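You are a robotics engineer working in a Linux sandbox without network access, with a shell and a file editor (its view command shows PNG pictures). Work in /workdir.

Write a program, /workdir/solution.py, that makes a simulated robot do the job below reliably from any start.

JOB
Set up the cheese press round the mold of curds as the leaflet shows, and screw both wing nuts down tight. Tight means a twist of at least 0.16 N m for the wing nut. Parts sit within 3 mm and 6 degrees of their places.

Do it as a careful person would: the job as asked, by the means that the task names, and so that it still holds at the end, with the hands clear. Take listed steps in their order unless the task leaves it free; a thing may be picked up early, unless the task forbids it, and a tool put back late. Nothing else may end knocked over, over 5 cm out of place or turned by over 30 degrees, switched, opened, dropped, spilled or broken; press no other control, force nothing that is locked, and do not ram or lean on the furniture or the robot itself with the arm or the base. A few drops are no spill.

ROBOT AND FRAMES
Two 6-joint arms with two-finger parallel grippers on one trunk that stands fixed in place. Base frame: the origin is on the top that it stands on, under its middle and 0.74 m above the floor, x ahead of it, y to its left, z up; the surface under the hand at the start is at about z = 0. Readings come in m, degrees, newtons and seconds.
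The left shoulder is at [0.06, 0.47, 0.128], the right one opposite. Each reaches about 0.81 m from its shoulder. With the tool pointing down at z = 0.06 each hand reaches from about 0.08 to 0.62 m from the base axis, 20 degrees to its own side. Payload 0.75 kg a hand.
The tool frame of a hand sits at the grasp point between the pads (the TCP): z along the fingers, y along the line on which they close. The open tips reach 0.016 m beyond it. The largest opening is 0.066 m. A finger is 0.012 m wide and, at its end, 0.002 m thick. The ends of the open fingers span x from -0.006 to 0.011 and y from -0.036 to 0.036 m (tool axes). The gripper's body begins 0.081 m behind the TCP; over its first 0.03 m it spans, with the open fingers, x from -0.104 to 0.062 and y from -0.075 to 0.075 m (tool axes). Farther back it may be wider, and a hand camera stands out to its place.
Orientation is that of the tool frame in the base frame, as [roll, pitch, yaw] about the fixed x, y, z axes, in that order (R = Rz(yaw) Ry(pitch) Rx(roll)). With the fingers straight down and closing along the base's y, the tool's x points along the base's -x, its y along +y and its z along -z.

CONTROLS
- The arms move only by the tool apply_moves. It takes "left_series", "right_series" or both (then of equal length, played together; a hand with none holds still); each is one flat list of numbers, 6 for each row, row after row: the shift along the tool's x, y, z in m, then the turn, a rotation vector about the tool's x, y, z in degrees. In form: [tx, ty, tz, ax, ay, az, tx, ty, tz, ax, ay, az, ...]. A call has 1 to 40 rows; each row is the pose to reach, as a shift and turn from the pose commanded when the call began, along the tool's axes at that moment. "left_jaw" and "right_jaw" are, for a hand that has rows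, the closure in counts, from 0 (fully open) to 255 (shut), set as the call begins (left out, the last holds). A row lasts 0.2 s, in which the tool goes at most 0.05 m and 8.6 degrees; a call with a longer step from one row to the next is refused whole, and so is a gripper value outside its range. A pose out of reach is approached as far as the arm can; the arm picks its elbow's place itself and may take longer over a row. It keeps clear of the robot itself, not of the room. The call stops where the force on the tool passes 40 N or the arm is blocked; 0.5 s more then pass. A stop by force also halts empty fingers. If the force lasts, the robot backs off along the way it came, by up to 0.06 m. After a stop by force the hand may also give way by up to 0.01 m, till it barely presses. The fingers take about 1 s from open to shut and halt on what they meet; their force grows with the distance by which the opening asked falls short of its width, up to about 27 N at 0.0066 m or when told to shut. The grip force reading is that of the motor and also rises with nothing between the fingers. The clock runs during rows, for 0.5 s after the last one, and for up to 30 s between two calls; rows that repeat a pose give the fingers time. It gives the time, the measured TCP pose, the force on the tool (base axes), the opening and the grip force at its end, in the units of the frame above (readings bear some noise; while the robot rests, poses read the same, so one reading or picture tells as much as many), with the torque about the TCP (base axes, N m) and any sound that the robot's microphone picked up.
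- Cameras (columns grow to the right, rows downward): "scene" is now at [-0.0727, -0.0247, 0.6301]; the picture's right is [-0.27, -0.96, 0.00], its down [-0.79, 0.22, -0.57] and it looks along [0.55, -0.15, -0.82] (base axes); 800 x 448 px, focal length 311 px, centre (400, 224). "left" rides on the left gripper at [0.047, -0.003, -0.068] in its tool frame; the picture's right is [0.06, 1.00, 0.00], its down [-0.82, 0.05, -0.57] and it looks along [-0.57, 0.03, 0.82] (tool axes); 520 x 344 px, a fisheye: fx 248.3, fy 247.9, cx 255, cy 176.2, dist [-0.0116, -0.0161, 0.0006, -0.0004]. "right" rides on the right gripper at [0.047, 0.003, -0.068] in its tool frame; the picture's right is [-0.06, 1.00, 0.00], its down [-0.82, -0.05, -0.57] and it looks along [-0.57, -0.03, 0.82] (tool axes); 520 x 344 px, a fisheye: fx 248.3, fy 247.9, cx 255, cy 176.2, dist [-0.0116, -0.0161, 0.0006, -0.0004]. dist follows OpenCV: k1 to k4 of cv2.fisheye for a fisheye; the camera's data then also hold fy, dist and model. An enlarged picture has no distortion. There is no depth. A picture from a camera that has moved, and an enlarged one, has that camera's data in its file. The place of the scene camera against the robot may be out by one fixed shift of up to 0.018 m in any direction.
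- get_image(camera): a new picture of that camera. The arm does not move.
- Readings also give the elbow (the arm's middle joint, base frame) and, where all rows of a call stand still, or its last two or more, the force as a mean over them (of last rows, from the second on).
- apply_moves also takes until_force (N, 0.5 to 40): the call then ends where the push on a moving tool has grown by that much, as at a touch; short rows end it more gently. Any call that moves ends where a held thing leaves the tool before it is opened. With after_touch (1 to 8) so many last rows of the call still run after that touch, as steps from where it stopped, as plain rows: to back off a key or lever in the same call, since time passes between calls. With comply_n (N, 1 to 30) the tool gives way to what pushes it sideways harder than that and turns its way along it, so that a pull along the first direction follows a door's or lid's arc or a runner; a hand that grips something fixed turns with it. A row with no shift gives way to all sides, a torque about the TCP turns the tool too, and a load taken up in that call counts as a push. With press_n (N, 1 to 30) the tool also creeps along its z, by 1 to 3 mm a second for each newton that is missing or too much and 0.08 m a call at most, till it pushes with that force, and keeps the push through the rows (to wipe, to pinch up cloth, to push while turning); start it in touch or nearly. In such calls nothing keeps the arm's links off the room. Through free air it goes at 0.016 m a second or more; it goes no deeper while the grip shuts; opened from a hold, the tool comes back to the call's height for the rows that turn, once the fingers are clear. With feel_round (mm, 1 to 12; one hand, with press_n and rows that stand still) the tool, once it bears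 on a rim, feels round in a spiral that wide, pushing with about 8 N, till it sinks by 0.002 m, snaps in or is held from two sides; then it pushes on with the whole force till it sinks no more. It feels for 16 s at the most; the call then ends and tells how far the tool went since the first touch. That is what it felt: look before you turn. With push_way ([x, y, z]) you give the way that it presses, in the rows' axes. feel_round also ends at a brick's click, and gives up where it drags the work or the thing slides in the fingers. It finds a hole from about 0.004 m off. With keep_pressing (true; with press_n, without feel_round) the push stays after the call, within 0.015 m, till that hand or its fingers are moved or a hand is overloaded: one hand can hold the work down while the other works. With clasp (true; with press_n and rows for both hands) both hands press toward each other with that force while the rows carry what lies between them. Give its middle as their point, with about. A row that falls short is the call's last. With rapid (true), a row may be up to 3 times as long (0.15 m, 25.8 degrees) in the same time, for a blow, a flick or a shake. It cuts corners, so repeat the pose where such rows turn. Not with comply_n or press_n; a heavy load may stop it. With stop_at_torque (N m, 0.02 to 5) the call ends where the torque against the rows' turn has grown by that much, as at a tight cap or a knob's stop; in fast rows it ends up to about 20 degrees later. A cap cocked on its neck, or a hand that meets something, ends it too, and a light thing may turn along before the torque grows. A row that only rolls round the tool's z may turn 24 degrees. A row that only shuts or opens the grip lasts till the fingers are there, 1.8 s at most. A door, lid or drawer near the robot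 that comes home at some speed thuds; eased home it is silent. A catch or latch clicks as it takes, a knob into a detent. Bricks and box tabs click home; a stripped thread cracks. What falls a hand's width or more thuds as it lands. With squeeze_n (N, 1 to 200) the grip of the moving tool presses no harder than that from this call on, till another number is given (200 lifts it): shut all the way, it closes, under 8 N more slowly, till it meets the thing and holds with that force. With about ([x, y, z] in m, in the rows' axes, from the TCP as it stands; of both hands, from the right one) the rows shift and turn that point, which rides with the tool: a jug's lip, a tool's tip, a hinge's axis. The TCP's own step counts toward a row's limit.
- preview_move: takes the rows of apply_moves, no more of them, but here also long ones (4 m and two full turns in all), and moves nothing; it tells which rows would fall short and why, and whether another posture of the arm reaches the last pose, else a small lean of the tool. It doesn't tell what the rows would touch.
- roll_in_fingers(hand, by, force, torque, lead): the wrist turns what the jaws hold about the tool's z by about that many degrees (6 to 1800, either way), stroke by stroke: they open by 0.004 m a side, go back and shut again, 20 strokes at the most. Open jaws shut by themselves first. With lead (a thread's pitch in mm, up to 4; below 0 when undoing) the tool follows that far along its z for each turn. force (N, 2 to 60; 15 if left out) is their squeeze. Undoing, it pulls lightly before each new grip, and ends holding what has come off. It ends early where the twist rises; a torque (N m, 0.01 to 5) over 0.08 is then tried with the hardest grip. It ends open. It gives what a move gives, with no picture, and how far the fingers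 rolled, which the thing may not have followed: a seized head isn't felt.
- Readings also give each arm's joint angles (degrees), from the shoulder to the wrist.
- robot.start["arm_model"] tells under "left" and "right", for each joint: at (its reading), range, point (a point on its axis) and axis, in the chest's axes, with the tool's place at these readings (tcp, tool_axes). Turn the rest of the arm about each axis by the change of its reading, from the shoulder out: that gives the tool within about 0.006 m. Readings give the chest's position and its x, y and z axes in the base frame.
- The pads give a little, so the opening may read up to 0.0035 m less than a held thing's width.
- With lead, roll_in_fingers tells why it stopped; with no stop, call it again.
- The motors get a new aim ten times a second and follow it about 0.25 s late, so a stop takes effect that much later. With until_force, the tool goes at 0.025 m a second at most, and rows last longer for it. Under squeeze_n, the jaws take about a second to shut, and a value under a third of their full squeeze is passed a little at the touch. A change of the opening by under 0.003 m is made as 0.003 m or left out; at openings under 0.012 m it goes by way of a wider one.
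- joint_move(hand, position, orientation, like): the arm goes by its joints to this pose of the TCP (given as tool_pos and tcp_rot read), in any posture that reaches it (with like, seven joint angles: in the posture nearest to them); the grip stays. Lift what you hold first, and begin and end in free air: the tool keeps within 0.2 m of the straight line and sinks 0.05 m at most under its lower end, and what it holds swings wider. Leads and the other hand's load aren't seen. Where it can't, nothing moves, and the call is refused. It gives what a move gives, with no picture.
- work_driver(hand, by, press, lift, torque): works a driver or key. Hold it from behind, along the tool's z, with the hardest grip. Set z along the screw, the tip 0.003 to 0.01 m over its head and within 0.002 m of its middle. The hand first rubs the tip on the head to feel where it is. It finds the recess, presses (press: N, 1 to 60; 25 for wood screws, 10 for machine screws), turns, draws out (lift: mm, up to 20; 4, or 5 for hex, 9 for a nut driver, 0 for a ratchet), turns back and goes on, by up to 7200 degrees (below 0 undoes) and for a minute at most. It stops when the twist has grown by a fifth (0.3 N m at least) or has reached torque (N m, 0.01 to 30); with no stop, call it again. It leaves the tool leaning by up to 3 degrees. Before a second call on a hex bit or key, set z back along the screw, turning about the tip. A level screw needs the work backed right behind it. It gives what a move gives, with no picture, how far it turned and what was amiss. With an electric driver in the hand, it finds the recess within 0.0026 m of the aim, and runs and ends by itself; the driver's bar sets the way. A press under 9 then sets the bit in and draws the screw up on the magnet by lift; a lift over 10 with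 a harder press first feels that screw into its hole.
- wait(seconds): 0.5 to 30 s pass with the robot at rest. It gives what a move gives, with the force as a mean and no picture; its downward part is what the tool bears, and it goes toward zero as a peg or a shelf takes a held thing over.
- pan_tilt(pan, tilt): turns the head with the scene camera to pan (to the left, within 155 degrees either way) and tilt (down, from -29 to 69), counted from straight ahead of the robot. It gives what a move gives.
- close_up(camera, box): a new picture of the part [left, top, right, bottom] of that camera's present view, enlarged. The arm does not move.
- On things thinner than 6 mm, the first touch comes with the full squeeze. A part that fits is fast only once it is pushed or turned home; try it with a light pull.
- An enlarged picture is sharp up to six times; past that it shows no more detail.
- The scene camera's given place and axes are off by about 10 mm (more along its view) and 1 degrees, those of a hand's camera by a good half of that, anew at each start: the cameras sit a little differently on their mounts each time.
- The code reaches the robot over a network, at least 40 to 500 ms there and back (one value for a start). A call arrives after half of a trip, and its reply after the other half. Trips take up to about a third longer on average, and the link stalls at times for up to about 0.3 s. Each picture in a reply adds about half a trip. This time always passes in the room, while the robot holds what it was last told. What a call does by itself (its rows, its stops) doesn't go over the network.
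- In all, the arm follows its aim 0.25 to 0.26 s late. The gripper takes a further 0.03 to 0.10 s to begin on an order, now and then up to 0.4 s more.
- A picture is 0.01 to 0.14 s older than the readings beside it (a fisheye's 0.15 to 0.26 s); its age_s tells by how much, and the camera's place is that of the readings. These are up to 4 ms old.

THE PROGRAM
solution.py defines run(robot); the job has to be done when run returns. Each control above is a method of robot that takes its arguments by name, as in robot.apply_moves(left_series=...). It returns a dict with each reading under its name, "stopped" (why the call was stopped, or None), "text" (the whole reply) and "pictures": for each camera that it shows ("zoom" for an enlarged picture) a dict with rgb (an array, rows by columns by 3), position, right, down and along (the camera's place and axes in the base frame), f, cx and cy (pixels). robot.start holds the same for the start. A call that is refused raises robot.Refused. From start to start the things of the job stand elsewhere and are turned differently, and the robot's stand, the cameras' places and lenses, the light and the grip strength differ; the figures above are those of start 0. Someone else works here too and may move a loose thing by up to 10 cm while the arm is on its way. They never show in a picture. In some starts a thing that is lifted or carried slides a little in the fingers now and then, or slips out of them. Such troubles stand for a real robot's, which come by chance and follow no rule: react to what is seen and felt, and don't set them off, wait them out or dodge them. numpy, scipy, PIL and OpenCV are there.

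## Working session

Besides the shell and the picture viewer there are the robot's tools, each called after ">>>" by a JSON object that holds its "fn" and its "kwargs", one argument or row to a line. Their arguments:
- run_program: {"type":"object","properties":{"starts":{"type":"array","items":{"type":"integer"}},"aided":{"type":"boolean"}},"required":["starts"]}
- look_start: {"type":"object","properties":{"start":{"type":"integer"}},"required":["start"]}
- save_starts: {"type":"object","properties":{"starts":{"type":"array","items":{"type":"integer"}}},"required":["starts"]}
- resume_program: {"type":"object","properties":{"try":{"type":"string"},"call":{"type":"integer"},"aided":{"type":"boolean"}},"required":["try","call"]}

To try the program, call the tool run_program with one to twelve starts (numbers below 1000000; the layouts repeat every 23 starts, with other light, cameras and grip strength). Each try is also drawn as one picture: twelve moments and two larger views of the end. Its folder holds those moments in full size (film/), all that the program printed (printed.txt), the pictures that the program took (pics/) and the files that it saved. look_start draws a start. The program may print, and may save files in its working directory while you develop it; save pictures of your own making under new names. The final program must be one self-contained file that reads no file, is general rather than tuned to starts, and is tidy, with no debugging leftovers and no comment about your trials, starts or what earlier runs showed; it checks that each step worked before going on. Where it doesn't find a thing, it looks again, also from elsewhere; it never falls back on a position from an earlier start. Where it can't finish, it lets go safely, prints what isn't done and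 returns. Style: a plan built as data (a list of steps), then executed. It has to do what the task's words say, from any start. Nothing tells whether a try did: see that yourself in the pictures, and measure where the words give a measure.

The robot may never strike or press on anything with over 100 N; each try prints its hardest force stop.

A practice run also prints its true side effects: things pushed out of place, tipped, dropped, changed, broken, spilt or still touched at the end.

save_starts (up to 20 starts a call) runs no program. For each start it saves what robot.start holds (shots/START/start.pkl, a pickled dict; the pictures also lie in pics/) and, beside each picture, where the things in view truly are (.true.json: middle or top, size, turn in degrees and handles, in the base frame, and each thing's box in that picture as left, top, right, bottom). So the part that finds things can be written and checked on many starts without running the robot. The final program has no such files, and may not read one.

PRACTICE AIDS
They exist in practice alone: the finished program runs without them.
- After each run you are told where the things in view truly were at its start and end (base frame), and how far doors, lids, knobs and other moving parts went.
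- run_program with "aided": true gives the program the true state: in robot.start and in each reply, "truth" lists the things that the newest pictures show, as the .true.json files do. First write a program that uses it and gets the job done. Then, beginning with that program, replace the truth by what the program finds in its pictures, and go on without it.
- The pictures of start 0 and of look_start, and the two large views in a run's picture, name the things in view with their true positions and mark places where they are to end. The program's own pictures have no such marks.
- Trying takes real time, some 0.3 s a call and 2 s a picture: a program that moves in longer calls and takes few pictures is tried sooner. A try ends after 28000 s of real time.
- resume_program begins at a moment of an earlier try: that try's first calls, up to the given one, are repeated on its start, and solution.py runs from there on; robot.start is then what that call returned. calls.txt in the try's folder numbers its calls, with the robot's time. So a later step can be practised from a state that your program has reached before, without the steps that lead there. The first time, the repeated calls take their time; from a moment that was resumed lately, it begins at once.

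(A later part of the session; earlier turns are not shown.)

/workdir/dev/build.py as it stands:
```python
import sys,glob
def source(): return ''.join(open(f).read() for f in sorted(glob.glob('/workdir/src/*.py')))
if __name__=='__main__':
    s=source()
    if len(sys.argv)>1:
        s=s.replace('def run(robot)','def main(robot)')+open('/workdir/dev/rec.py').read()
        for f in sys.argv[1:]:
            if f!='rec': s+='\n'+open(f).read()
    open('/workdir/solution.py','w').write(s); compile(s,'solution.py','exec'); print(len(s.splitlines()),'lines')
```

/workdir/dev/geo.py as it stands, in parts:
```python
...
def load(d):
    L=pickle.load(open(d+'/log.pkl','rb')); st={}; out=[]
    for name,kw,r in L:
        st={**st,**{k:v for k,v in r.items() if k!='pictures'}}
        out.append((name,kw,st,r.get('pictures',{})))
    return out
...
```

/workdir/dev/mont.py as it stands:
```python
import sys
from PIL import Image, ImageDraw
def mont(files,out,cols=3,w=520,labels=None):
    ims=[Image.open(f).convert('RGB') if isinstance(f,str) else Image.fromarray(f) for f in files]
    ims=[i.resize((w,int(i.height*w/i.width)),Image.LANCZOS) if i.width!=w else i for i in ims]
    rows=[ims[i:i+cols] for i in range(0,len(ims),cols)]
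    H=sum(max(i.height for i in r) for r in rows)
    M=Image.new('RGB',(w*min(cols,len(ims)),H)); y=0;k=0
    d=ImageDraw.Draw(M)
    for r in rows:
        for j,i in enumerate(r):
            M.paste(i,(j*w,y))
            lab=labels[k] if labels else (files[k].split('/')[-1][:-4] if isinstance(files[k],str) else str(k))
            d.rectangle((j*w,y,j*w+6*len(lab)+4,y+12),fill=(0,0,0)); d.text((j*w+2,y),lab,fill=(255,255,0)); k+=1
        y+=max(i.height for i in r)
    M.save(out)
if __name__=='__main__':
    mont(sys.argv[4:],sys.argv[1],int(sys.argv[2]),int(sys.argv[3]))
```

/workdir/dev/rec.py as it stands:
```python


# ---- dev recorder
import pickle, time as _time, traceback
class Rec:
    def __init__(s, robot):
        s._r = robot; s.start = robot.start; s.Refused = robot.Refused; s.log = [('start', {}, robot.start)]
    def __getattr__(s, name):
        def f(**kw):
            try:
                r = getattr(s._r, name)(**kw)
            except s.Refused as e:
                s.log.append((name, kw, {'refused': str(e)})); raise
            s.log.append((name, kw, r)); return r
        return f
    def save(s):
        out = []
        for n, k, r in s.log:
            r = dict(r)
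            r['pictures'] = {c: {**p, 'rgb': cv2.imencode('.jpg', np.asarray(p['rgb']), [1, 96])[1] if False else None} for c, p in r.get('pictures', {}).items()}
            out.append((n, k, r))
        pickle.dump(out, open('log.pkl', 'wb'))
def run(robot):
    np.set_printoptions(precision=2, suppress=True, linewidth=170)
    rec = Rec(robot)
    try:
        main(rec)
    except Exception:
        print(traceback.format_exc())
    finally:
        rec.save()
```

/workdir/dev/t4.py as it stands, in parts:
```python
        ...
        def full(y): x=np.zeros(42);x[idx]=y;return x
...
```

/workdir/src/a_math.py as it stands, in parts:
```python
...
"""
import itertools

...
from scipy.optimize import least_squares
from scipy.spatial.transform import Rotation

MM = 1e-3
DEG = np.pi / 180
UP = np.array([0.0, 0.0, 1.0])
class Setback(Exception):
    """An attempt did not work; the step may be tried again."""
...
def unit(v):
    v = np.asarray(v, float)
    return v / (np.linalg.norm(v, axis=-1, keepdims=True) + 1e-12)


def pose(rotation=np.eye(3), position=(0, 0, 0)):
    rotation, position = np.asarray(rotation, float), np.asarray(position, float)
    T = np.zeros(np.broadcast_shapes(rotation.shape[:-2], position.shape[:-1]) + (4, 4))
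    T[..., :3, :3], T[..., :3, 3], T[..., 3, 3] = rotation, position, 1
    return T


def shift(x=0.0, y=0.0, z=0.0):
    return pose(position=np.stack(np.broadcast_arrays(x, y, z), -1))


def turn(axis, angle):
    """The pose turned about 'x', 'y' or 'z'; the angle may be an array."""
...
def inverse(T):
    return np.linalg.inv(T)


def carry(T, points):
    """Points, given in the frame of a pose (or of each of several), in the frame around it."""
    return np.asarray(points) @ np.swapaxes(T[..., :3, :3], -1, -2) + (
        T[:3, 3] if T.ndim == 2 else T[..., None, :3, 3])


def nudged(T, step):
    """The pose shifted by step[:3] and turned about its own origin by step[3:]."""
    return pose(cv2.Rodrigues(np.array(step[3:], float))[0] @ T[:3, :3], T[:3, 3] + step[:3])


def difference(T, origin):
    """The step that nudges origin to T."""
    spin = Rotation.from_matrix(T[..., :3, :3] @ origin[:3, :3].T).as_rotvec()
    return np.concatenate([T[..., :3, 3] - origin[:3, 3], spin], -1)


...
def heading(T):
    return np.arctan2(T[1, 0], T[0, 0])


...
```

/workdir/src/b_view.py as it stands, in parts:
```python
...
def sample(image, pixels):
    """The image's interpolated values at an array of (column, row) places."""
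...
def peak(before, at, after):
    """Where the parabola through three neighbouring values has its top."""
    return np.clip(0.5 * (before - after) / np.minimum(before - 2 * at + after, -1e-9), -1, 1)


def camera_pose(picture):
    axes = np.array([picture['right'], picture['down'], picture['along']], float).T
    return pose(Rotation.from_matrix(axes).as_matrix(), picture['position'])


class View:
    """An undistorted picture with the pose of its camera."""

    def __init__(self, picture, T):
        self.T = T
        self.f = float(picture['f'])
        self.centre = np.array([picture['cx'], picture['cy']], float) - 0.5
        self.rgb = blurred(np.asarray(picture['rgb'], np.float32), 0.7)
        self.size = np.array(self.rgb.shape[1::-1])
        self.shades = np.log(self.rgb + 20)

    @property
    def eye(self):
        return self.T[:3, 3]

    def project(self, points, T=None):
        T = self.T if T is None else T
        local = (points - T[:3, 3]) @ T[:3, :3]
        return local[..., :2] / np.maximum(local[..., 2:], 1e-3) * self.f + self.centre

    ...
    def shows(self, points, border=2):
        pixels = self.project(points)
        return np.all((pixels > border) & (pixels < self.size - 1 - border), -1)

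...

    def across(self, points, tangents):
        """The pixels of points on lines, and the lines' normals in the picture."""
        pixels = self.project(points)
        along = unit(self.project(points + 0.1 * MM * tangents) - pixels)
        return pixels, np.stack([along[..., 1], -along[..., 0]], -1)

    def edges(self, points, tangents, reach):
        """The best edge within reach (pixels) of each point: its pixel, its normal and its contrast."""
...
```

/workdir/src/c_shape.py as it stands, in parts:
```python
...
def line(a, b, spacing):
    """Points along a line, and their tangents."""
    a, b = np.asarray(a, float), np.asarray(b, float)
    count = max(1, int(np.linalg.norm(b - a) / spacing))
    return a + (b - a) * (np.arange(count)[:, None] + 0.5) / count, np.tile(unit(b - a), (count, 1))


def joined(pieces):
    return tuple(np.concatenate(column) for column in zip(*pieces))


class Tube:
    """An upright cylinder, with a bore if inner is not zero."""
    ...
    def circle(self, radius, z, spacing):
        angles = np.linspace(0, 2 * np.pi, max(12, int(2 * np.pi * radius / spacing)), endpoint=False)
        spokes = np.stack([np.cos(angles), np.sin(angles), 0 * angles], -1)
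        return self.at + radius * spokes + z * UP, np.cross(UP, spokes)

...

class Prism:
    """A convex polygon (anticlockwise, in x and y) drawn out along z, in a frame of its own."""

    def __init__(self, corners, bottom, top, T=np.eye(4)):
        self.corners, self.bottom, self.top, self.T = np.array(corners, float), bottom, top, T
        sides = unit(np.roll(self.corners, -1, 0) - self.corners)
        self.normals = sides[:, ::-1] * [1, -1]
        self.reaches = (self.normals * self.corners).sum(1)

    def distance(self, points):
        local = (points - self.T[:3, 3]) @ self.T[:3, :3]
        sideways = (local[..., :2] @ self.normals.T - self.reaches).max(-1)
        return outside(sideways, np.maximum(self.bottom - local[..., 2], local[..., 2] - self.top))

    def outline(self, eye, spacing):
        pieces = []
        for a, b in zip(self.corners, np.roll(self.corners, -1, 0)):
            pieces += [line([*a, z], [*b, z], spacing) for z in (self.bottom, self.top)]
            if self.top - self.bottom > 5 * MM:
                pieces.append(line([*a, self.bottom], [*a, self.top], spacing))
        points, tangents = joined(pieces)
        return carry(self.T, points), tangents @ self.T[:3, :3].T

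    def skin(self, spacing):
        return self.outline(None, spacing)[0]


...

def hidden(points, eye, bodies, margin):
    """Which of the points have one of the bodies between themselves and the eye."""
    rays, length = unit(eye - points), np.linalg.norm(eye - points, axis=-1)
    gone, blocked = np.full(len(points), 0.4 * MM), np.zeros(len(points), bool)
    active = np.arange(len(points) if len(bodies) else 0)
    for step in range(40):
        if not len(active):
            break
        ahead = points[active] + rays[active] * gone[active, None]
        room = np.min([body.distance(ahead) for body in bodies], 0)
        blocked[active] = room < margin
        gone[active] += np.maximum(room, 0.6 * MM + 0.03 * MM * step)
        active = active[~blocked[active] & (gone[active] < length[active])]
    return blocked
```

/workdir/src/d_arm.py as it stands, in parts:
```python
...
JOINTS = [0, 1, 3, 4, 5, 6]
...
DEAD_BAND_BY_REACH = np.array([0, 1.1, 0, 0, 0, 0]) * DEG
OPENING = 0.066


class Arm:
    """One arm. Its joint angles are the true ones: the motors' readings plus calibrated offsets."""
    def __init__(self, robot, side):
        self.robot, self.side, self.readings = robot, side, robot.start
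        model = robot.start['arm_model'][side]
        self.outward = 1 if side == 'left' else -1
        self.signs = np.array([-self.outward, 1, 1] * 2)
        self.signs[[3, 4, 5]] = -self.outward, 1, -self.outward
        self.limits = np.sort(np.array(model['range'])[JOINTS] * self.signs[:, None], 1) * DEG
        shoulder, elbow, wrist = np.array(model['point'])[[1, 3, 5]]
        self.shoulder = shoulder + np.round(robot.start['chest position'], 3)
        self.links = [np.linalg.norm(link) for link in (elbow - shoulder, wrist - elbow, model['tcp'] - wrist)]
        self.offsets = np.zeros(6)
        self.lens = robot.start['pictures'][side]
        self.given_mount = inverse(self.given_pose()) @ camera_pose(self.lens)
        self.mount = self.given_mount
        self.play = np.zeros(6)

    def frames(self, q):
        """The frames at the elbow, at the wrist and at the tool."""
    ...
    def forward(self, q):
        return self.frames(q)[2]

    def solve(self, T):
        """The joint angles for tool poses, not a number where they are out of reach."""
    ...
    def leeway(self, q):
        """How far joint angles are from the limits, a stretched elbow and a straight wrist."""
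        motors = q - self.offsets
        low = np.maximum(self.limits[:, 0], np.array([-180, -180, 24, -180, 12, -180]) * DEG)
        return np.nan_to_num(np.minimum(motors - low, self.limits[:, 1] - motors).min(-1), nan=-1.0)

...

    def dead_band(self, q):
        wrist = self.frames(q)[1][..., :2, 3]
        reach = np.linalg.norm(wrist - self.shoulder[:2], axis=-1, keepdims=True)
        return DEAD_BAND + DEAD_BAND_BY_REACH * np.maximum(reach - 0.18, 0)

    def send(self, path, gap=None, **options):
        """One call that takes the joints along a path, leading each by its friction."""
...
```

View /workdir/pics/m.png

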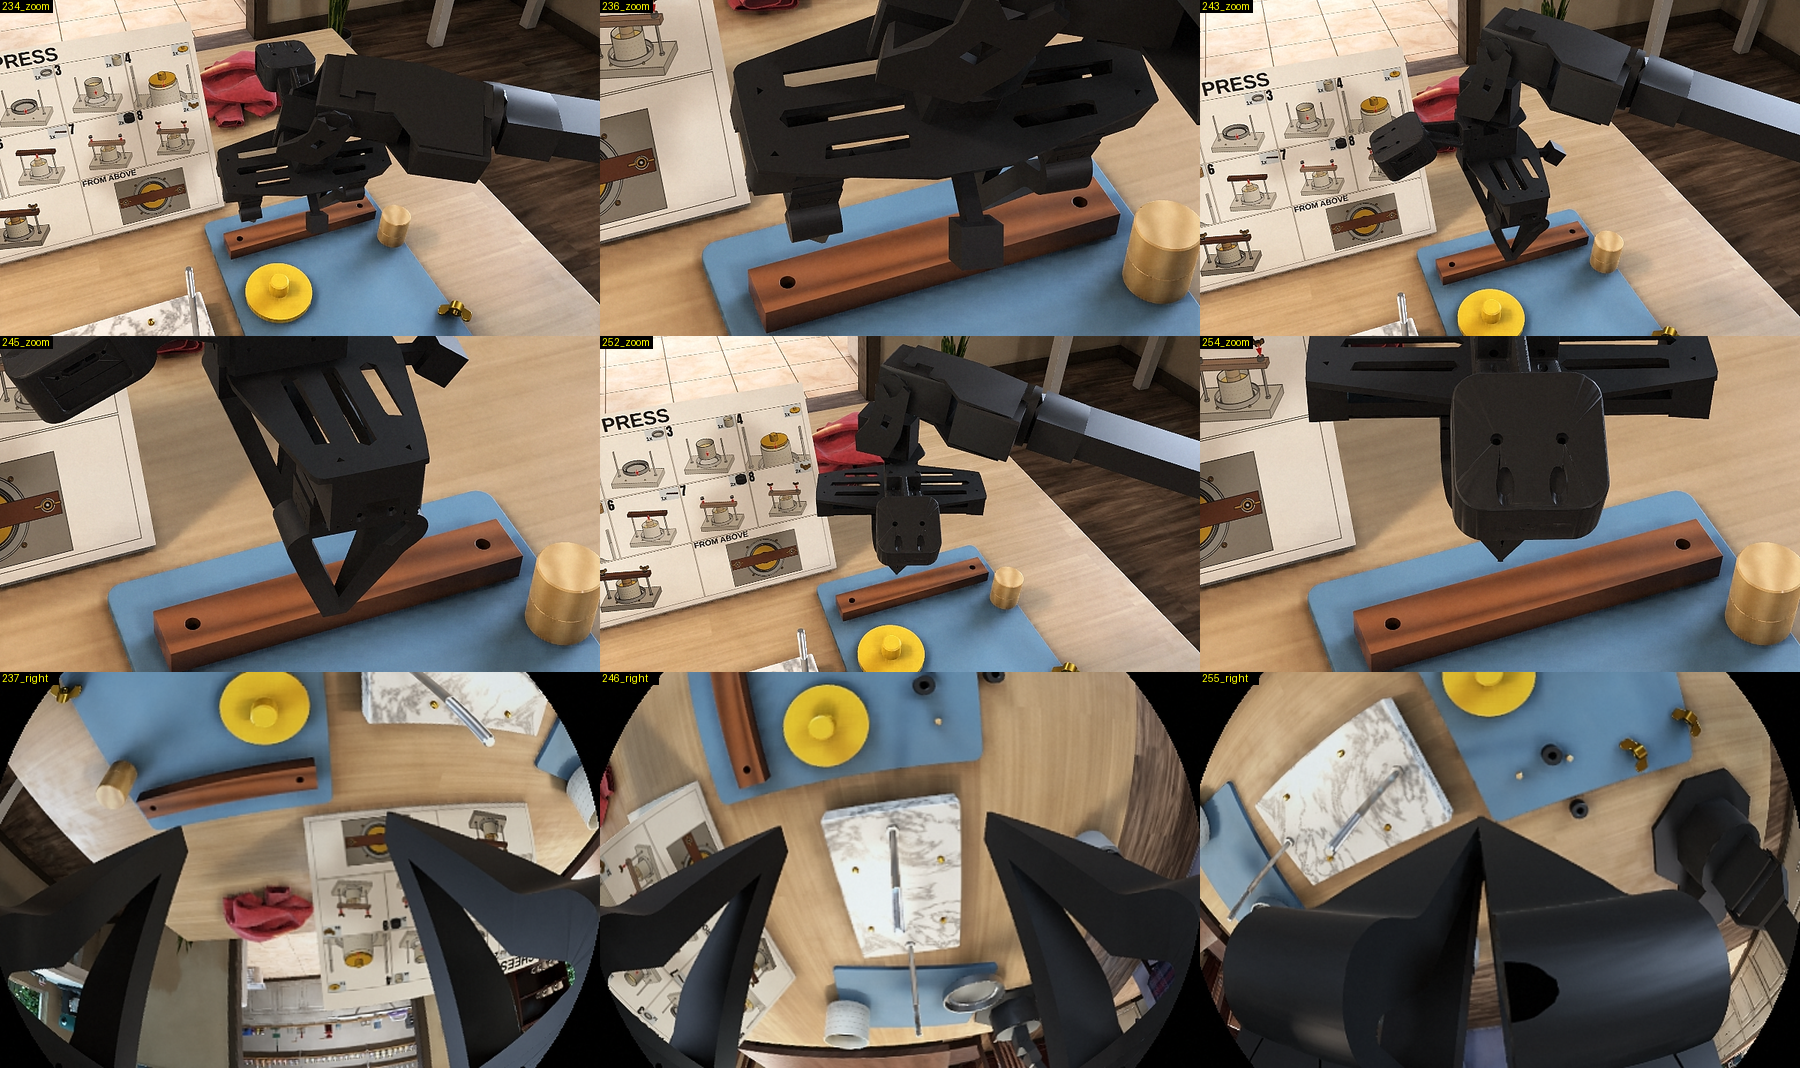

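```bash
cd /workdir; python3 - <<'EOF'
s=open('src/a_math.py').read()
s=s.replace("from scipy.spatial.transform import Rotation","from scipy.sparse.csgraph import dijkstra\nfrom scipy.spatial import ConvexHull\nfrom scipy.spatial.transform import Rotation")
open('src/a_math.py','w').write(s)
s=open('src/c_shape.py').read()
i=s.index('class Prism:'); j=s.index('def hidden(')
s=s[:i]+'''class Hull:
    """The convex solid round some corners."""

    def __init__(self, corners):
        hull = ConvexHull(corners)
        self.planes = np.unique(hull.equations.round(7), axis=0)
        self.edges = [hull.points[np.delete(hull.simplices[i], k)]
                      for i, others in enumerate(hull.neighbors) for k, j in enumerate(others)
                      if i < j and hull.equations[i, :3] @ hull.equations[j, :3] < 0.98]

    def distance(self, points):
        return (points @ self.planes[:, :3].T + self.planes[:, 3]).max(-1)

    def outline(self, eye, spacing):
        return joined([line(a, b, spacing) for a, b in self.edges])

    def skin(self, spacing):
        return np.concatenate([self.outline(None, spacing)[0], *self.edges])


def corners(xs, ys, zs):
    return list(itertools.product(xs, ys, zs))


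def block(length, width, bottom, top):
    return Hull(corners((-length / 2, length / 2), (-width / 2, width / 2), (bottom, top)))


class Body:
    """Solids at a pose. Marks are solids that add edges but no bulk, such as holes."""

    def __init__(self, solids, marks=()):
        self.solids, self.marks, self.T = solids, marks, np.eye(4)
        skin = self.skin(0.01)
        self.middle, self.half = (skin.max(0) + skin.min(0)) / 2, np.ptp(skin, axis=0) / 2

    def at(self, T):
        moved = copy.copy(self)
        moved.T = T
        return moved

    @property
    def centre(self):
        return carry(self.T, self.middle)

    def distance(self, points, exact_within=0.05):
        local = (points - self.T[:3, 3]) @ self.T[:3, :3]
        distance = (np.abs(local - self.middle) - self.half).max(-1)
        near = distance < exact_within
        if near.any():
            distance[near] = np.min([solid.distance(local[near]) for solid in self.solids], 0)
        return distance

    def skin(self, spacing):
        return carry(self.T, np.concatenate([solid.skin(spacing) for solid in self.solids]))

    def outline(self, eye, spacing, others=()):
        """Points and tangents of the edges that can be seen from the eye."""
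        local_eye = carry(inverse(self.T), eye)
        points, tangents = joined([s.outline(local_eye, spacing) for s in (*self.solids, *self.marks)])
        points, tangents = carry(self.T, points), tangents @ self.T[:3, :3].T
        seen = ~hidden(points, eye, [self], -0.15 * MM)
        seen[seen] = ~hidden(points[seen], eye, others, 0.0)
        return points[seen], tangents[seen]


'''+s[j:].replace('body.distance(ahead)','body.distance(ahead, 5 * MM)')
open('src/c_shape.py','w').write(s)
s=open('src/a_math.py').read().replace('import itertools','import copy\nimport itertools'); open('src/a_math.py','w').write(s)
EOF
cat > src/c_things.py <<'EOF'


# ---------------------------------------------------------------- the press, the room and the gripper

SLAB = np.array([0.16, 0.25, 0.03])
ROD_SIDE, ROD_TOP, ROD_RADIUS = 0.1, 0.191, 0.004
PRESS = Body([block(SLAB[0], SLAB[1], 0, SLAB[2])]
             + [Tube(0, ROD_RADIUS, SLAB[2], ROD_TOP, (0, y)) for y in (-ROD_SIDE, ROD_SIDE)])
LEAFLET = Body([Hull(corners((0.24, 0.42), (-0.215, 0.215), [0]) + corners((0.39, 0.42), (-0.215, 0.215), [0.27]))])
TABLE = Body([block(3, 3, -0.1, 0)])
STAND = Body([Tube(0, 0.045, 0, 0.7)] + [Tube(0, 0.1, 0, 0.06, (0.06, y)) for y in (-0.47, 0.47)])

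OPENING, TIP = 0.066, 0.016
FINGER = np.array(corners((-0.006, 0.006), (0, 0.002), [TIP]) + corners((-0.018, 0.04), (0.002, 0.03), [-0.062]))
PALM = np.array([[x, y, -0.1, 0.022] for x in (-0.012, 0.016) for y in np.linspace(-0.056, 0.056, 5)]
                + [[0.05, 0, -0.078, 0.02], [-0.088, 0, -0.113, 0.029], [-0.055, 0, -0.125, 0.03],
                   [0, 0, -0.145, 0.045], [0, 0, -0.2, 0.05]])


def fingers(gap):
    """The two fingers in the tool's frame."""
    return Body([Hull((FINGER + [0, gap / 2, 0]) * [1, side, 1]) for side in (-1, 1)])
EOF
python3 - <<'EOF'
s=open('/workdir/src/d_arm.py').read()
s=s.replace("OPENING = 0.066\n","")
s=s.replace("""        self.signs = np.array([-self.outward, 1, 1] * 2)
        self.signs[[3, 4, 5]] = -self.outward, 1, -self.outward
        self.limits = np.sort(np.array(model['range'])[JOINTS] * self.signs[:, None], 1) * DEG
""","""        self.limits = np.array(model['range'])[JOINTS] * DEG
""")
s=s.replace("""    def dead_band(self, q):""","""    def look(self, points):
        \"\"\"An enlarged picture from the hand's camera of the part of its view that holds the points.\"\"\"
        local = carry(inverse(self.T @ self.mount), points)
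        angles = np.arctan2(np.linalg.norm(local[:, :2], axis=1, keepdims=True), local[:, 2:])
        pixels = self.lens['f'] * angles * unit(local[:, :2]) + [self.lens['cx'], self.lens['cy']]
        inset = np.array([60, 0])
        box = framed(pixels, inset, np.array(self.lens['rgb'].shape[1::-1]) - inset, 50)
        picture = self.robot.close_up(camera=self.side, box=box)['pictures']['zoom']
        motors = self.solve(camera_pose(picture) @ inverse(self.given_mount))
        return View(picture, self.forward(motors + self.offsets) @ self.mount, motors)

    def dead_band(self, q):""")
open('/workdir/src/d_arm.py','w').write(s)
s=open('/workdir/src/b_view.py').read()
s=s.replace('''class View:
    """An undistorted picture with the pose of its camera."""

    def __init__(self, picture, T):
        self.T = T
''','''def framed(pixels, low, high, least):
    """A box round the pixels, of some least size, within the corners low and high."""
    pixels = np.clip(pixels, low, high)
    half = np.maximum(np.ptp(pixels, axis=0), least) / 2
    middle = np.clip((pixels.min(0) + pixels.max(0)) / 2, low + half, high - half)
    return np.round([*(middle - half), *(middle + half)]).astype(int).tolist()


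class View:
    """An undistorted picture with the pose of its camera and, on a hand, the arm's joint readings."""

    def __init__(self, picture, T, motors=None):
        self.T, self.motors = T, motors
''')
s=s.replace('''    def across(self''','''    def from_above(self, T, xs, ys):
        """The picture spread out on the x-y plane of a pose, x along its rows."""
        grid = np.stack(np.broadcast_arrays(xs[:, None], ys, 0.0), -1)
        points = carry(T, grid)
        return sample(self.rgb, self.project(points)) * self.shows(points)[..., None]

    def across(self''')
open('/workdir/src/b_view.py','w').write(s)
EOF
cat > src/e_motion.py <<'EOF'


# ---------------------------------------------------------------- ways through the room

ROW_SHIFT, ROW_TURN = 0.035, 7 * DEG
JOINT_COST = np.array([1.0, 1.0, 1.0, 0.3, 0.4, 0.15])


def hand_balls(gap, load=None):
    """Balls (x, y, z, radius) that fill the gripper and its load, in the tool's frame."""
    points = [fingers(gap).skin(9 * MM)] + ([load.skin(12 * MM)] if load else [])
    return np.concatenate([PALM, np.pad(np.concatenate(points), ((0, 0), (0, 1)))])


def clearance(arm, q, balls, obstacles):
    """How far the arm stays from the obstacles, for each row of joint angles."""
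    elbow, wrist, tool = arm.frames(q)
    forearm = carry(elbow, np.linspace(0.06, 0.26, 6)[:, None] * [1, 0, 0])
    centres = np.concatenate([carry(tool, balls[:, :3]), forearm], -2)
    radii = np.concatenate([balls[:, 3], np.full(6, 0.04)])
    return np.min([(body.distance(centres, 0.08) - radii).min(-1) for body in obstacles], 0)


def joint_line(arm, a, b, step=ROW_SHIFT, turn_step=ROW_TURN):
    """Rows from joint angles a to b, none of which moves the tool by more than a step."""
    tools = arm.forward(np.linspace(a, b, 21))
    moves = difference(inverse(tools[:-1]) @ tools[1:], np.eye(4))
    rows = 20 * max(np.linalg.norm(moves[:, :3], axis=1).max() / step,
                    np.linalg.norm(moves[:, 3:], axis=1).max() / turn_step)
    return np.linspace(a, b, int(rows) + 2)[1:]


def route(arm, goal, balls, obstacles, margin):
    """The corners of the shortest way to joint angles that keeps a margin round the obstacles."""
    ends = np.array([arm.q, goal])
    shifts = np.array(corners((-0.1, 0), np.array([0, 0.08, 0.2]) * arm.outward, (0, 0.04, 0.09, 0.15, 0.22)))
    vias = arm.solve(pose(position=shifts[1:])[:, None] @ arm.forward(ends)).reshape(-1, 6)
    vias = vias[arm.leeway(vias) > 3 * DEG]
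    stops = np.concatenate([ends, vias[clearance(arm, vias, balls, obstacles) > margin]])
    needed = np.minimum(clearance(arm, stops, balls, obstacles) - 1.5 * MM, margin)
    costs = np.linalg.norm((stops[:, None] - stops) * JOINT_COST, axis=-1) + 0.1
    clear = set()
    while True:
        before = dijkstra(costs, indices=0, return_predecessors=True)[1]
        if before[1] < 0:
            raise Setback(f'the {arm.side} arm finds no free way')
        way = [1]
        while way[0]:
            way.insert(0, before[way[0]])
        for i, j in zip(way, way[1:]):
            if (i, j) not in clear:
                q = joint_line(arm, stops[i], stops[j], 10 * MM, 5 * DEG)
                gone = np.arange(1, len(q) + 1)
                wanted = np.minimum(needed[i] + 2 * MM * gone, needed[j] + 2 * MM * (len(q) - gone))
                if np.any(clearance(arm, q, balls, obstacles) < np.minimum(wanted, margin)):
                    costs[i, j] = np.inf
                    break
                clear.add((i, j))
        else:
            return stops[way[1:]]


def follow(arm, goal, step=ROW_SHIFT, **options):
    """Moves straight by the joints and comes to rest. Returns why it was stopped, if it was."""
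    rows = np.concatenate([joint_line(arm, arm.q, goal, step), [goal]])
    for part in np.array_split(rows, 1 + len(rows) // 40):
        stopped = arm.send(part, **options)
        if stopped:
            return stopped
    return None
EOF
cat > src/f_fit.py <<'EOF'


# ---------------------------------------------------------------- fitting shapes to pictures

def settle(T, spread, gather, reaches, axes=np.eye(3)):
    """Moves a pose till its points lie on what is seen of them; returns it with its information matrix.

    The pose is known beforehand to within spread, along and about the given axes. gather(T, reach)
    lists what is seen within reach as (view, points, pixels, normals, weights).
    """
    basis = np.kron(np.eye(2), axes)
    origin, prior = T, basis @ np.diag(1 / np.square(spread)) @ basis.T
    for reach in reaches:
        sightings = [(view, carry(inverse(T), points), *rest) for view, points, *rest in gather(T, reach)]
        for softness in (0.8, 0.5, 0.3, 0.3):
            information, pull = prior.copy(), prior @ difference(T, origin)
            for view, points, pixels, normals, weights in sightings:
                points = carry(T, points)
                seen = view.project(points)
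                misses = ((seen - pixels) * normals).sum(-1)
                slopes = np.stack([((view.project(points + 1e-5 * way) - seen) * normals).sum(-1) / 1e-5
                                   for way in np.eye(3)], -1)
                slopes = np.concatenate([slopes, np.cross(points - T[:3, 3], slopes)], -1)
                scale = view.scale(T[:3, 3])
                weights = weights / (1 + (misses / max(softness * reach * scale, 0.8)) ** 2) ** 2
                weights = weights / (1 + (scale * max(0.3 * MM, 0.3 * reach)) ** 2)
                information += slopes.T @ (slopes * weights[:, None])
                pull += slopes.T @ (misses * weights)
            T = nudged(T, -np.linalg.solve(information, pull))
    return T, information


def edge_sightings(body, view, reach, others=()):
    """The edges that a picture shows within reach of a body's outline."""
    scale = view.scale(body.centre)
    points, tangents = body.outline(view.eye, max(4 / scale, np.linalg.norm(body.half) / 25), others)
    shown = view.shows(points, 4)
    if not shown.any():
        return []
    pixels, normals, contrast = view.edges(points[shown], tangents[shown], max(reach * scale, 1.5))
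    return [(view, points[shown], pixels, normals, np.clip(contrast / 0.06 - 0.2, 0, 1))]


def fitted(body, views, spread, reaches, others=(), axes=np.eye(3)):
    """The body, moved till its outline lies on the edges in the pictures."""
    def gather(T, reach):
        return [sighting for view in views for sighting in edge_sightings(body.at(T), view, reach, others)]
    return body.at(settle(body.T, spread, gather, reaches, axes)[0])


def edge_support(body, view, others=()):
    """The share of a body's outline that the picture bears out."""
    for _, points, pixels, _, weights in edge_sightings(body, view, 1.2 * MM, others):
        misses = np.linalg.norm(view.project(points) - pixels, axis=1)
        return np.mean(weights * np.exp(-(misses / (1 + 0.5 * MM * view.scale(body.centre))) ** 2))
    return 0.0
EOF
cat > src/g_calibrate.py <<'EOF'


# ---------------------------------------------------------------- calibration

GRAIN = 0.8 * MM
ARM_SPREAD = np.array([3 * DEG] * 6 + [8 * MM] * 3 + [0.7 * DEG] * 3)


def find_slab(view):
    """The pose of the press: its slab is the rectangle with less colour than the table round it."""
    xs, ys = np.arange(-0.35, 0.35, 2 * MM), np.arange(-0.45, 0.45, 2 * MM)
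    best = []
    for yaw in np.arange(-30, 31, 3) * DEG:
        T = shift(0.33, 0, SLAB[2]) @ turn('z', yaw)
        rgb = view.from_above(T, xs, ys)
        pale = np.log(rgb.min(-1) + 10) - 0.7 * np.log(rgb.max(-1) + 10)
        rows, columns = np.round(SLAB[:2] / (2 * MM)).astype(int)
        inside = cv2.blur(pale, (columns, rows))
        sides = [np.roll(cv2.blur(pale, size), way * offset, axis) for way in (-1, 1)
                 for size, offset, axis in (((columns, 8), rows // 2 + 12, 0), ((8, rows), columns // 2 + 6, 1))]
        merit = inside - 0.5 * np.max(sides, 0) - 0.5 * np.mean(sides, 0)
        merit *= (np.abs(xs[:, None]) < 0.13) & (np.abs(ys) < 0.2)
        i, j = np.unravel_index(merit.argmax(), merit.shape)
        best.append((merit[i, j], T @ shift(xs[i], ys[j], -SLAB[2])))
    return max(best, key=lambda found: found[0])[1]


def marble_sightings(T, marble, view, reach):
    """Where a picture shows patches of the slab's veins, which marble holds as seen from above."""
    top, border, half = T @ shift(z=SLAB[2]), int(reach / GRAIN) + 2, 18 if reach > 5 * MM else 11
    xs, ys = ((np.arange(-border, count + border) - count // 2) * GRAIN for count in marble.shape)
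    seen = view.from_above(top, xs, ys).mean(-1)
    points, found = [], []
    for i, j in itertools.product(*(np.arange(half, count - half, 20) for count in marble.shape)):
        patch = marble[i - half:i + half + 1, j - half:j + half + 1]
        window = seen[i - half:i + half + 1 + 2 * border, j - half:j + half + 1 + 2 * border]
        match = cv2.matchTemplate(window, patch, cv2.TM_CCOEFF_NORMED)
        a, b = np.unravel_index(match.argmax(), match.shape)
        if match[a, b] > 0.7 and 0 < min(a, b) and max(a, b) < 2 * border:
            points.append([xs[i + border], ys[j + border], 0])
            found.append([xs[i + a] + GRAIN * peak(*match[a - 1:a + 2, b]),
                          ys[j + b] + GRAIN * peak(*match[a, b - 1:b + 2]), 0])
    if len(points) < 6:
        raise Setback('the hand camera does not see the slab')
    points, pixels = carry(top, points), view.project(carry(top, found))
    return [(view, points, pixels, np.tile(normal, (len(points), 1)), np.full(len(points), 4.0))
            for normal in np.eye(2)]


def camera_by_slab(view, press, marble):
    """The true pose of a hand's camera, and the matrix that weighs errors in it."""
    def gather(T, reach):
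        return marble_sightings(T, marble, view, reach)
    T, information = settle(press, [0.03] * 3 + [0.1] * 3, gather, np.array([45, 15, 4, 2, 1.5]) * MM)
    spread = inverse(information) + np.diag([0.2 * MM] * 3 + [0.05 * DEG] * 3) ** 2
    return inverse(T) @ view.T, np.linalg.cholesky(inverse(spread)).T


def camera_model(arm, motors, errors):
    """The poses of a hand's camera, given the errors of the six joints and of its mount."""
    return arm.forward(motors + errors[:6]) @ arm.given_mount @ nudged(np.eye(4), errors[6:])


def telling_poses(arm, press, obstacles, count):
    """Joint angles from which the hand's camera sees the slab, chosen to tell the arm's errors apart."""
    draw = np.random.default_rng(0).uniform
    size = 1500
    tools = (turn('z', draw(-np.pi, np.pi, size)) @ turn('y', np.pi + draw(0, 50 * DEG, size))
             @ turn('z', draw(-np.pi, np.pi, size)))
    aims = carry(press, draw(-0.02, 0.02, (size, 3)) + SLAB[2] * UP)
    sights = draw(0.2, 0.3, (size, 1)) * unit(draw([-0.2, -0.55, 1], [0.2, -0.3, 1], (size, 3)))
    tools[:, :3, 3] = aims - np.einsum('nij,nj->ni', tools[:, :3, :3], carry(arm.mount, sights))
    q = arm.solve(tools)
    q = q[(arm.leeway(q) > 8 * DEG) & (unit((tools @ arm.mount)[:, :3, 3] - aims)[:, 2] > 0.7)]
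    q = q[clearance(arm, q, hand_balls(OPENING), obstacles) > 0.05]
    plain = inverse(camera_model(arm, q, np.zeros(12)))
    slopes = np.stack([difference(inverse(press) @ camera_model(arm, q, errors) @ plain @ press, np.eye(4))
                       for errors in np.diag(ARM_SPREAD / 100)], -1) * 100
    slopes = slopes / np.array([0.3 * MM] * 3 + [0.1 * DEG] * 3)[:, None]
    gains, information, chosen = np.swapaxes(slopes, 1, 2) @ slopes, np.eye(12), []
    for _ in range(count):
        chosen.append(np.linalg.slogdet(information + gains)[1].argmax())
        information = information + gains[chosen[-1]]
        gains[chosen[-1]] = 0
    return sorted(q[chosen], key=lambda angles: angles[5] * arm.outward)


def adjust_arms(arms, press, sights):
    """Sets the arms' errors so as to explain the sights of the slab. Returns the press's better pose."""
    def press_at(errors):
        return nudged(press, np.array([errors[0], errors[1], 0, 0, 0, errors[2]]))

    def misses(scaled):
        errors = scaled * spread
        result = [scaled]
        for arm, motors, camera, weigh in sights:
            model = camera_model(arm, motors, errors[3 + 12 * arms.index(arm):][:12])
            result.append(weigh @ difference(model @ inverse(camera), press_at(errors)))
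        return np.concatenate(result)

    spread = np.concatenate([[0.02, 0.02, 2 * DEG]] + [ARM_SPREAD] * len(arms))
    scaled = least_squares(misses, np.zeros(len(spread))).x
    errors = least_squares(misses, scaled, loss='soft_l1', f_scale=2).x * spread
    for arm, own in zip(arms, errors[3:].reshape(-1, 12)):
        arm.offsets, arm.mount = own[:6], arm.given_mount @ nudged(np.eye(4), own[6:])
    return press_at(errors)
EOF
cat > src/h_bench.py <<'EOF'


# ---------------------------------------------------------------- the bench

class Bench:
    """The robot and what it knows of the table."""

    def __init__(self, robot):
        self.robot = robot
        self.arms = [Arm(robot, 'left'), Arm(robot, 'right')]
        self.press = None
        self.parts = {}
        self.overview = None

    def obstacles(self, *ignored):
        fixed = [TABLE, STAND]
        if self.press is not None:
            fixed += [PRESS.at(self.press), LEAFLET.at(self.press)]
        return fixed + [body for name, body in self.parts.items() if name not in ignored]

    def travel(self, arm, goal, margin=0.015):
        for corner in route(arm, goal, hand_balls(arm.gap), self.obstacles(), margin):
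            if follow(arm, corner):
                raise Setback(f'the {arm.side} arm was stopped on its way')

    def park(self, arm):
        self.travel(arm, arm.solve(shift(0.27, 0.56 * arm.outward, 0.3) @ turn('y', np.pi)), 0.03)

    def look(self, points):
        """An enlarged picture from the scene camera of the part of its view that holds the points."""
        box = framed(self.overview.project(points), np.zeros(2), self.overview.size, [130, 73])
        return View(self.robot.close_up(camera='scene', box=box)['pictures']['zoom'], self.overview.T)

    def move_press(self, T):
        """Takes the press to be at a better pose, and with it the scene camera, which is known from it."""
        self.overview.T = T @ inverse(self.press) @ self.overview.T
        self.press = T

    def calibrate(self):
        for arm in self.arms:
            high = shift(z=max(0.28 - arm.T[2, 3], 0.0)) @ arm.T
            if arm.leeway(arm.solve(high)) > 0:
                follow(arm, arm.solve(high))
            self.park(arm)
        self.robot.pan_tilt(pan=0, tilt=55)
        picture = self.robot.get_image(camera='scene')['pictures']['scene']
        self.overview = View(picture, camera_pose(picture))
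        press = PRESS.at(find_slab(self.overview))
        view = self.look(press.skin(0.02) + np.array(corners((-0.02, 0.02), (-0.02, 0.02), [0]))[:, None])
        press = fitted(press, [view], [0.03, 0.03, 0.015, 1.5 * DEG, 1.5 * DEG, 5 * DEG],
                       np.array([12, 8, 5, 3, 2, 1, 1]) * MM)
        print('press', edge_support(press, view), press.T[:3, 3], difference(press.T, np.eye(4))[3:] / DEG)
        self.press = press.T
        self.move_press(shift(*press.T[:2, 3]) @ turn('z', heading(press.T)))
        view.T = self.overview.T
        xs, ys = (np.arange(-count, count + 1) * GRAIN for count in (SLAB[:2] / 2 / GRAIN).astype(int) - 3)
        marble = view.from_above(self.press @ shift(z=SLAB[2]), xs, ys).mean(-1)
        sights = self.sights = []
        for arm in self.arms:
            for q in telling_poses(arm, self.press, self.obstacles(), 9):
                self.travel(arm, q, 0.04)
                view = arm.look(carry(self.press, corners((-0.1, 0.1), (-0.14, 0.14), [SLAB[2]])))
                try:
                    sights.append((arm, view.motors, *camera_by_slab(view, self.press, marble)))
                except Setback as e:
                    print(e)
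                    continue
                print(arm.side, q / DEG, difference(self.press @ sights[-1][2], view.T) / ([MM] * 3 + [DEG] * 3))
                self.move_press(adjust_arms(self.arms, self.press, sights))
            self.park(arm)
EOF
sed -i 's/box = framed(self.overview.project(points), /box = framed(self.overview.project(points).reshape(-1, 2), /' src/h_bench.py
cat > dev/e2.py <<'EOF'
def main(robot):
    import time
    b=Bench(robot); t=time.process_time(); b.calibrate(); print('cpu',time.process_time()-t)
    print('press',b.press[:3,3]*1e3,heading(b.press)/DEG)
    for a in b.arms: print(a.side,a.offsets/DEG,difference(inverse(a.given_mount)@a.mount,np.eye(4))/([MM]*3+[DEG]*3))
    for a,m,c,w in b.sights:
        d=difference(a.forward(m+a.offsets)@a.mount@inverse(c),b.press); print(a.side,d/([MM]*3+[DEG]*3),np.linalg.norm(w@d).round(1))
    V=[]
    for s in(1,-1): V.append(b.look(np.array(corners((0.08,0.62),(0.03*s,0.62*s),(0,0.05)))))
    tr=robot.get_image(camera='scene')['truth']
    Z=[]
    for t in tr:
        if 'board' in t['name']: continue
        Z.append((t,b.look(np.array(t['centre'])+np.array(corners(*[(-1,1)]*3))*max(t['size'])*0.6)))
    def st(v): return dict(T=v.T,f=v.f,centre=v.centre)
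    pickle.dump(dict(press=b.press,scene=b.overview.T,truth=tr,arms=[(a.offsets,a.mount,a.given_mount) for a in b.arms]),open('cal.pkl','wb'))
EOF
python3 dev/build.py dev/e2.py
```

```text
810 lines
```

>>> {"fn": "run_program", "kwargs": {
  "starts": [0],
  "aided": true
}}

```text
start 0: the program ran to its end; ended at 8 s after 7 calls; force stops 0; side effects: none; picture: runs/007_start0/film.png
truly, at the start (base frame, m): drip pan middle [0.174, 0.251, 0.02], turned -39.0 degrees; cheese mold middle [0.464, 0.299, 0.053], turned -140.0 degrees; follower disc middle [0.444, -0.352, 0.026], turned -7.0 degrees; pusher block middle [0.336, -0.332, 0.035], turned 160.0 degrees; cross bar middle [0.433, -0.45, 0.02], turned -177.0 degrees; thrust collar middle [0.19, -0.469, 0.011], turned 99.0 degrees; thrust collar middle [0.292, -0.275, 0.017], turned -153.0 degrees; wing nut middle [0.168, -0.239, 0.009], turned -91.0 degrees; wing nut middle [0.191, -0.34, 0.009], turned 61.0 degrees; blue cutting board middle [0.349, 0.299, 0.005], turned -87.0 degrees; blue peg board middle [0.363, -0.337, 0.009], turned -88.0 degrees
truly, at the end (base frame, m): drip pan middle [0.174, 0.251, 0.02], turned -39.0 degrees; cheese mold middle [0.464, 0.299, 0.053], turned -140.0 degrees; follower disc middle [0.444, -0.352, 0.026], turned -7.0 degrees; pusher block middle [0.336, -0.332, 0.035], turned 160.0 degrees; cross bar middle [0.433, -0.45, 0.02], turned -177.0 degrees; thrust collar middle [0.19, -0.469, 0.011], turned 99.0 degrees; thrust collar middle [0.292, -0.275, 0.017], turned -153.0 degrees; wing nut middle [0.168, -0.239, 0.009], turned -91.0 degrees; wing nut middle [0.191, -0.34, 0.009], turned 61.0 degrees; blue peg board middle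 [0.363, -0.337, 0.009], turned -88.0 degrees; blue cutting board middle [0.349, 0.299, 0.005], turned -87.0 degrees
press 0.740353321109995 [ 0.3  -0.05  0.01] [0.06 0.26 0.67]
Traceback (most recent call last):
  File "solution.py", line 789, in run
    main(rec)
    ~~~~^^^^^
  File "solution.py", line 797, in main
    b=Bench(robot); t=time.process_time(); b.calibrate(); print('cpu',time.process_time()-t)
                                           ~~~~~~~~~~~^^
  File "solution.py", line 753, in calibrate
    self.travel(arm, q, 0.04)
    ~~~~~~~~~~~^^^^^^^^^^^^^^
  File "solution.py", line 714, in travel
    for corner in route(arm, goal, hand_balls(arm.gap), self.obstacles(), margin):
                  ~~~~~^^^^^^^^^^^^^^^^^^^^^^^^^^^^^^^^^^^^^^^^^^^^^^^^^^^^^^^^^^
  File "solution.py", line 506, in route
    raise Setback(f'the {arm.side} arm finds no free way')
<run_path>.Setback: the left arm finds no free way
```

```bash
cd /workdir; cat > dev/lib.py <<'EOF'
import sys,pickle,json,glob,time
sys.path.insert(0,'/workdir/dev')
import build
exec(compile(build.source(),'/workdir/dev/_src.py','exec'))
open('/workdir/dev/_src.py','w').write(build.source())
from PIL import Image
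from mont import mont
np.set_printoptions(precision=2,suppress=True,linewidth=170)
U6=np.array([MM]*3+[DEG]*3)
class Fake:
    """kinematic stand-in"""
    class Refused(Exception): pass
    def __init__(s,n):
        s.start=pickle.load(open(f'/workdir/shots/{n}/start.pkl','rb')); s.r=dict(s.start); s.calls=0
    def apply_moves(s,**k):
        s.calls+=1
        for h in('left','right'):
            if h+'_series' in k:
                r=np.array(k[h+'_series'][-6:]); R=Rotation.from_euler('xyz',s.r[h+'_tcp_rot'],degrees=True)
                s.r[h+'_tool_pos']=s.r[h+'_tool_pos']+R.apply(r[:3]); s.r[h+'_tcp_rot']=(R*Rotation.from_rotvec(r[3:],degrees=True)).as_euler('xyz',degrees=True)
        return dict(s.r)
def pic(f):
    p=json.load(open(f[:-4]+'.json')); p['rgb']=np.array(Image.open(f).convert('RGB')); return p
def draw(view,bodies,others=(),k=1,col=(0,255,0),sp=3):
    im=cv2.resize(np.clip(view.rgb,0,255).astype(np.uint8),None,fx=k,fy=k,interpolation=cv2.INTER_CUBIC)
    for b in bodies:
        P,_=b.outline(view.eye,sp/view.scale(b.centre),[o for o in others if o is not b])
        for u in (view.project(P)+0.5)*k-0.5:
            if abs(u).max()<5000: cv2.circle(im,tuple(np.round(u*16).astype(int).tolist()),10,col,-1,cv2.LINE_AA,4)
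    return im
EOF
cat > dev/t6.py <<'EOF'
from lib import *
r=Fake(0); b=Bench(r); b.press=shift(0.3,-0.05)
for a in b.arms: b.park(a)
for a in b.arms:
    t=time.time();Q=telling_poses(a,b.press,b.obstacles(),9);print(time.time()-t)
    for q in Q:
        t=time.time()
        try:
            w=route(a,q,hand_balls(a.gap),b.obstacles(),0.04); b.travel(a,q,0.04)
        except Setback as e: print(e); w=[]
        print(q/DEG,a.forward(q)[:3,3],len(w),time.time()-t,clearance(a,np.array([a.q,q]),hand_balls(a.gap),b.obstacles()))
EOF
python3 dev/t6.py
```

```text
0.04113364219665527
the left arm finds no free way
[ -79.2    40.85   43.73   23.1    90.41 -149.32] [ 0.24 -0.06  0.16] 0 0.8331496715545654 [0.06 0.06]
the left arm finds no free way
[ -76.62    5.29   99.78   21.7    48.34 -107.87] [0.22 0.03 0.17] 0 1.2582709789276123 [0.06 0.06]
the left arm finds no free way
[ -78.45   38.02   33.47   20.8   107.78 -106.63] [ 0.23 -0.02  0.23] 0 0.6601004600524902 [0.06 0.07]
[-30.17  13.76 100.19 -53.06  61.56 -95.49] [0.38 0.12 0.15] 1 0.020936012268066406 [0.05 0.05]
the left arm finds no free way
[-77.65  38.86  40.91  20.55  92.89  44.59] [ 0.25 -0.06  0.19] 0 0.9191484451293945 [0.05 0.06]
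[-66.16  36.05  38.59  -2.76 102.38  45.56] [ 0.26 -0.01  0.22] 3 0.1573936939239502 [0.05 0.05]
[-75.11  -6.41 123.18  36.13  22.23  72.78] [0.21 0.06 0.16] 3 0.656172513961792 [0.06 0.06]
[-70.4   -8.36 118.03  10.23  33.96  77.53] [0.22 0.08 0.17] 2 0.06470870971679688 [0.05 0.05]
[-51.81  27.18  54.49 -16.81  80.64 140.26] [0.35 0.01 0.23] 3 0.1494312286376953 [0.05 0.05]
0.08067941665649414
the right arm finds no free way
[ 36.99  31.84  61.94  35.19  94.23 135.21] [ 0.38 -0.09  0.17] 0 0.5857417583465576 [0.06 0.05]
[ 80.71  41.06  52.89 -33.4  110.01  85.67] [ 0.24 -0.03  0.14] 3 0.8982632160186768 [0.05 0.05]
[ 82.29  -3.26 109.35 -33.13  57.83  73.06] [ 0.2  -0.09  0.18] 2 0.04118537902832031 [0.06 0.06]
the right arm finds no free way
[ 24.93  36.62  60.47  42.6  104.61  62.02] [ 0.42 -0.16  0.16] 0 1.041118860244751 [0.06 0.06]
[ 37.46  -4.23  95.86  25.08  76.35 -41.37] [ 0.31 -0.17  0.25] 3 0.5282754898071289 [0.05 0.05]
[ 91.84  -8.69 128.85 -59.31  55.64 -67.79] [ 0.19 -0.14  0.15] 3 2.420482873916626 [0.06 0.06]
[ 86.07 -19.03 139.96 -61.62  30.58 -88.89] [ 0.17 -0.14  0.15] 1 0.022255659103393555 [0.06 0.06]
[  28.83   19.83   71.38   29.03   95.14 -109.09] [ 0.4  -0.17  0.21] 3 0.5295100212097168 [0.05 0.05]
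[  51.97  -27.57  138.72   28.98   25.94 -145.29] [ 0.23 -0.18  0.18] 3 0.24107074737548828 [0.05 0.05]
```

```bash
cd /workdir; python3 - <<'EOF'
s=open('src/e_motion.py').read()
i=s.index('def route('); j=s.index('def follow(')
s=s[:i]+'''def detours(arm, ends):
    """Joint angles beside the line between two ends, drawn back and up, with the tool's lean kept."""
    steps = np.array([[waist * arm.outward, shoulder, elbow, 0, -shoulder - elbow, 0] for waist, shoulder, elbow
                      in corners((0, 18), (0, -7, -15, -28, -45), (-15, 0, 15, 35))]) * DEG
    vias = (np.linspace(*ends, 3)[:, None] + steps).reshape(-1, 6)
    vias[:, 4] = np.minimum(vias[:, 4], arm.limits[4, 1] + arm.offsets[4] - 4 * DEG)
    return vias[arm.leeway(vias) > 3 * DEG]


def route(arm, goal, balls, obstacles, margin, allowed=None):
    """The corners of the shortest way to joint angles that keeps a margin round the obstacles."""
    ends = np.array([arm.q, goal])
    vias = detours(arm, ends)
    if allowed:
        vias = vias[allowed(arm.forward(vias))]
    stops = np.concatenate([ends, vias[clearance(arm, vias, balls, obstacles) > margin + 5 * MM]])
    needed = np.minimum(clearance(arm, stops, balls, obstacles) - 2 * MM, margin)
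    costs = np.linalg.norm((stops[:, None] - stops) * JOINT_COST, axis=-1) + 0.1
    clear = set()

    def blocked(i, j):
        q = joint_line(arm, stops[i], stops[j], 12 * MM, 6 * DEG)
        gone = np.arange(1, len(q) + 1)
        wanted = np.minimum(margin, np.minimum(needed[i] + 2 * MM * gone, needed[j] + 2 * MM * (len(q) - gone)))
        return any(np.any(clearance(arm, q[k::4], balls, obstacles) < wanted[k::4]) for k in (2, 0, 1, 3) if k < len(q))

    for _ in range(400):
        before = dijkstra(costs, indices=0, return_predecessors=True)[1]
        if before[1] < 0:
            break
        way = [1]
        while way[0]:
            way.insert(0, before[way[0]])
        for i, j in zip(way, way[1:]):
            if (i, j) not in clear and blocked(i, j):
                costs[i, j] = np.inf
                costs[[i, j]] *= 1.05
                break
            clear.add((i, j))
        else:
            return stops[way[1:]]
    raise Setback(f'the {arm.side} arm finds no free way')


'''+s[j:]
open('src/e_motion.py','w').write(s)
s=open('src/h_bench.py').read()
s=s.replace("""        fixed = [TABLE, STAND]
""","""        fixed = [TABLE if self.parts else TABLE.at(shift(z=0.08)), STAND]
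""").replace("self.travel(arm, q, 0.04)","self.travel(arm, q, 0.03)")
open('src/h_bench.py','w').write(s)
EOF
sed -i 's/0\.04/0.03/g' dev/t6.py; python3 dev/t6.py
```

```text
0.04463839530944824
[ -79.2    40.85   43.73   23.1    90.41 -149.32] [ 0.24 -0.06  0.16] 2 0.23457837104797363 [0.05 0.05]
[ -59.76   31.8    41.35  -11.86   98.39 -125.59] [ 0.29 -0.    0.24] 1 0.03443503379821777 [0.05 0.05]
[ -76.62    5.29   99.78   21.7    48.34 -107.87] [0.22 0.03 0.17] 1 0.03251004219055176 [0.06 0.06]
[-71.42  39.81  35.5    3.89 103.71 -41.06] [ 0.24 -0.03  0.2 ] 1 0.032799482345581055 [0.05 0.05]
[-80.35  10.1   92.76  34.51  55.19  14.06] [0.23 0.01 0.19] 1 0.0341343879699707 [0.05 0.05]
[-66.16  36.05  38.59  -2.76 102.38  45.56] [ 0.26 -0.01  0.22] 1 0.03230142593383789 [0.04 0.05]
[-70.4   -8.36 118.03  10.23  33.96  77.53] [0.22 0.08 0.17] 1 0.03222846984863281 [0.06 0.05]
[-75.91  40.88  36.    19.08  99.94 119.52] [ 0.25 -0.04  0.19] 1 0.03317093849182129 [0.05 0.05]
[-51.81  27.18  54.49 -16.81  80.64 140.26] [0.35 0.01 0.23] 2 0.043039560317993164 [0.04 0.05]
0.07848668098449707
[ 36.99  31.84  61.94  35.19  94.23 135.21] [ 0.38 -0.09  0.17] 1 0.03949332237243652 [0.05 0.05]
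[ 74.03  32.7   40.56 -21.28 106.5  119.58] [ 0.26 -0.01  0.25] 1 0.03453207015991211 [0.06 0.06]
[ 82.29  -3.26 109.35 -33.13  57.83  73.06] [ 0.2  -0.09  0.18] 1 0.034923553466796875 [0.06 0.06]
[ 24.93  36.62  60.47  42.6  104.61  62.02] [ 0.42 -0.16  0.16] 2 0.0762336254119873 [0.05 0.06]
[ 37.46  -4.23  95.86  25.08  76.35 -41.37] [ 0.31 -0.17  0.25] 1 0.03407764434814453 [0.05 0.05]
[ 91.84  -8.69 128.85 -59.31  55.64 -67.79] [ 0.19 -0.14  0.15] 2 0.09591984748840332 [0.05 0.05]
[ 89.59  -5.61 121.27 -53.95  49.95 -77.44] [ 0.19 -0.09  0.17] 1 0.03361868858337402 [0.06 0.06]
[  28.83   19.83   71.38   29.03   95.14 -109.09] [ 0.4  -0.17  0.21] 2 0.06574010848999023 [0.05 0.05]
[  51.97  -27.57  138.72   28.98   25.94 -145.29] [ 0.23 -0.18  0.18] 2 0.0773017406463623 [0.05 0.05]
```

```bash
cd /workdir; python3 dev/build.py dev/e2.py
```

```text
824 lines
```

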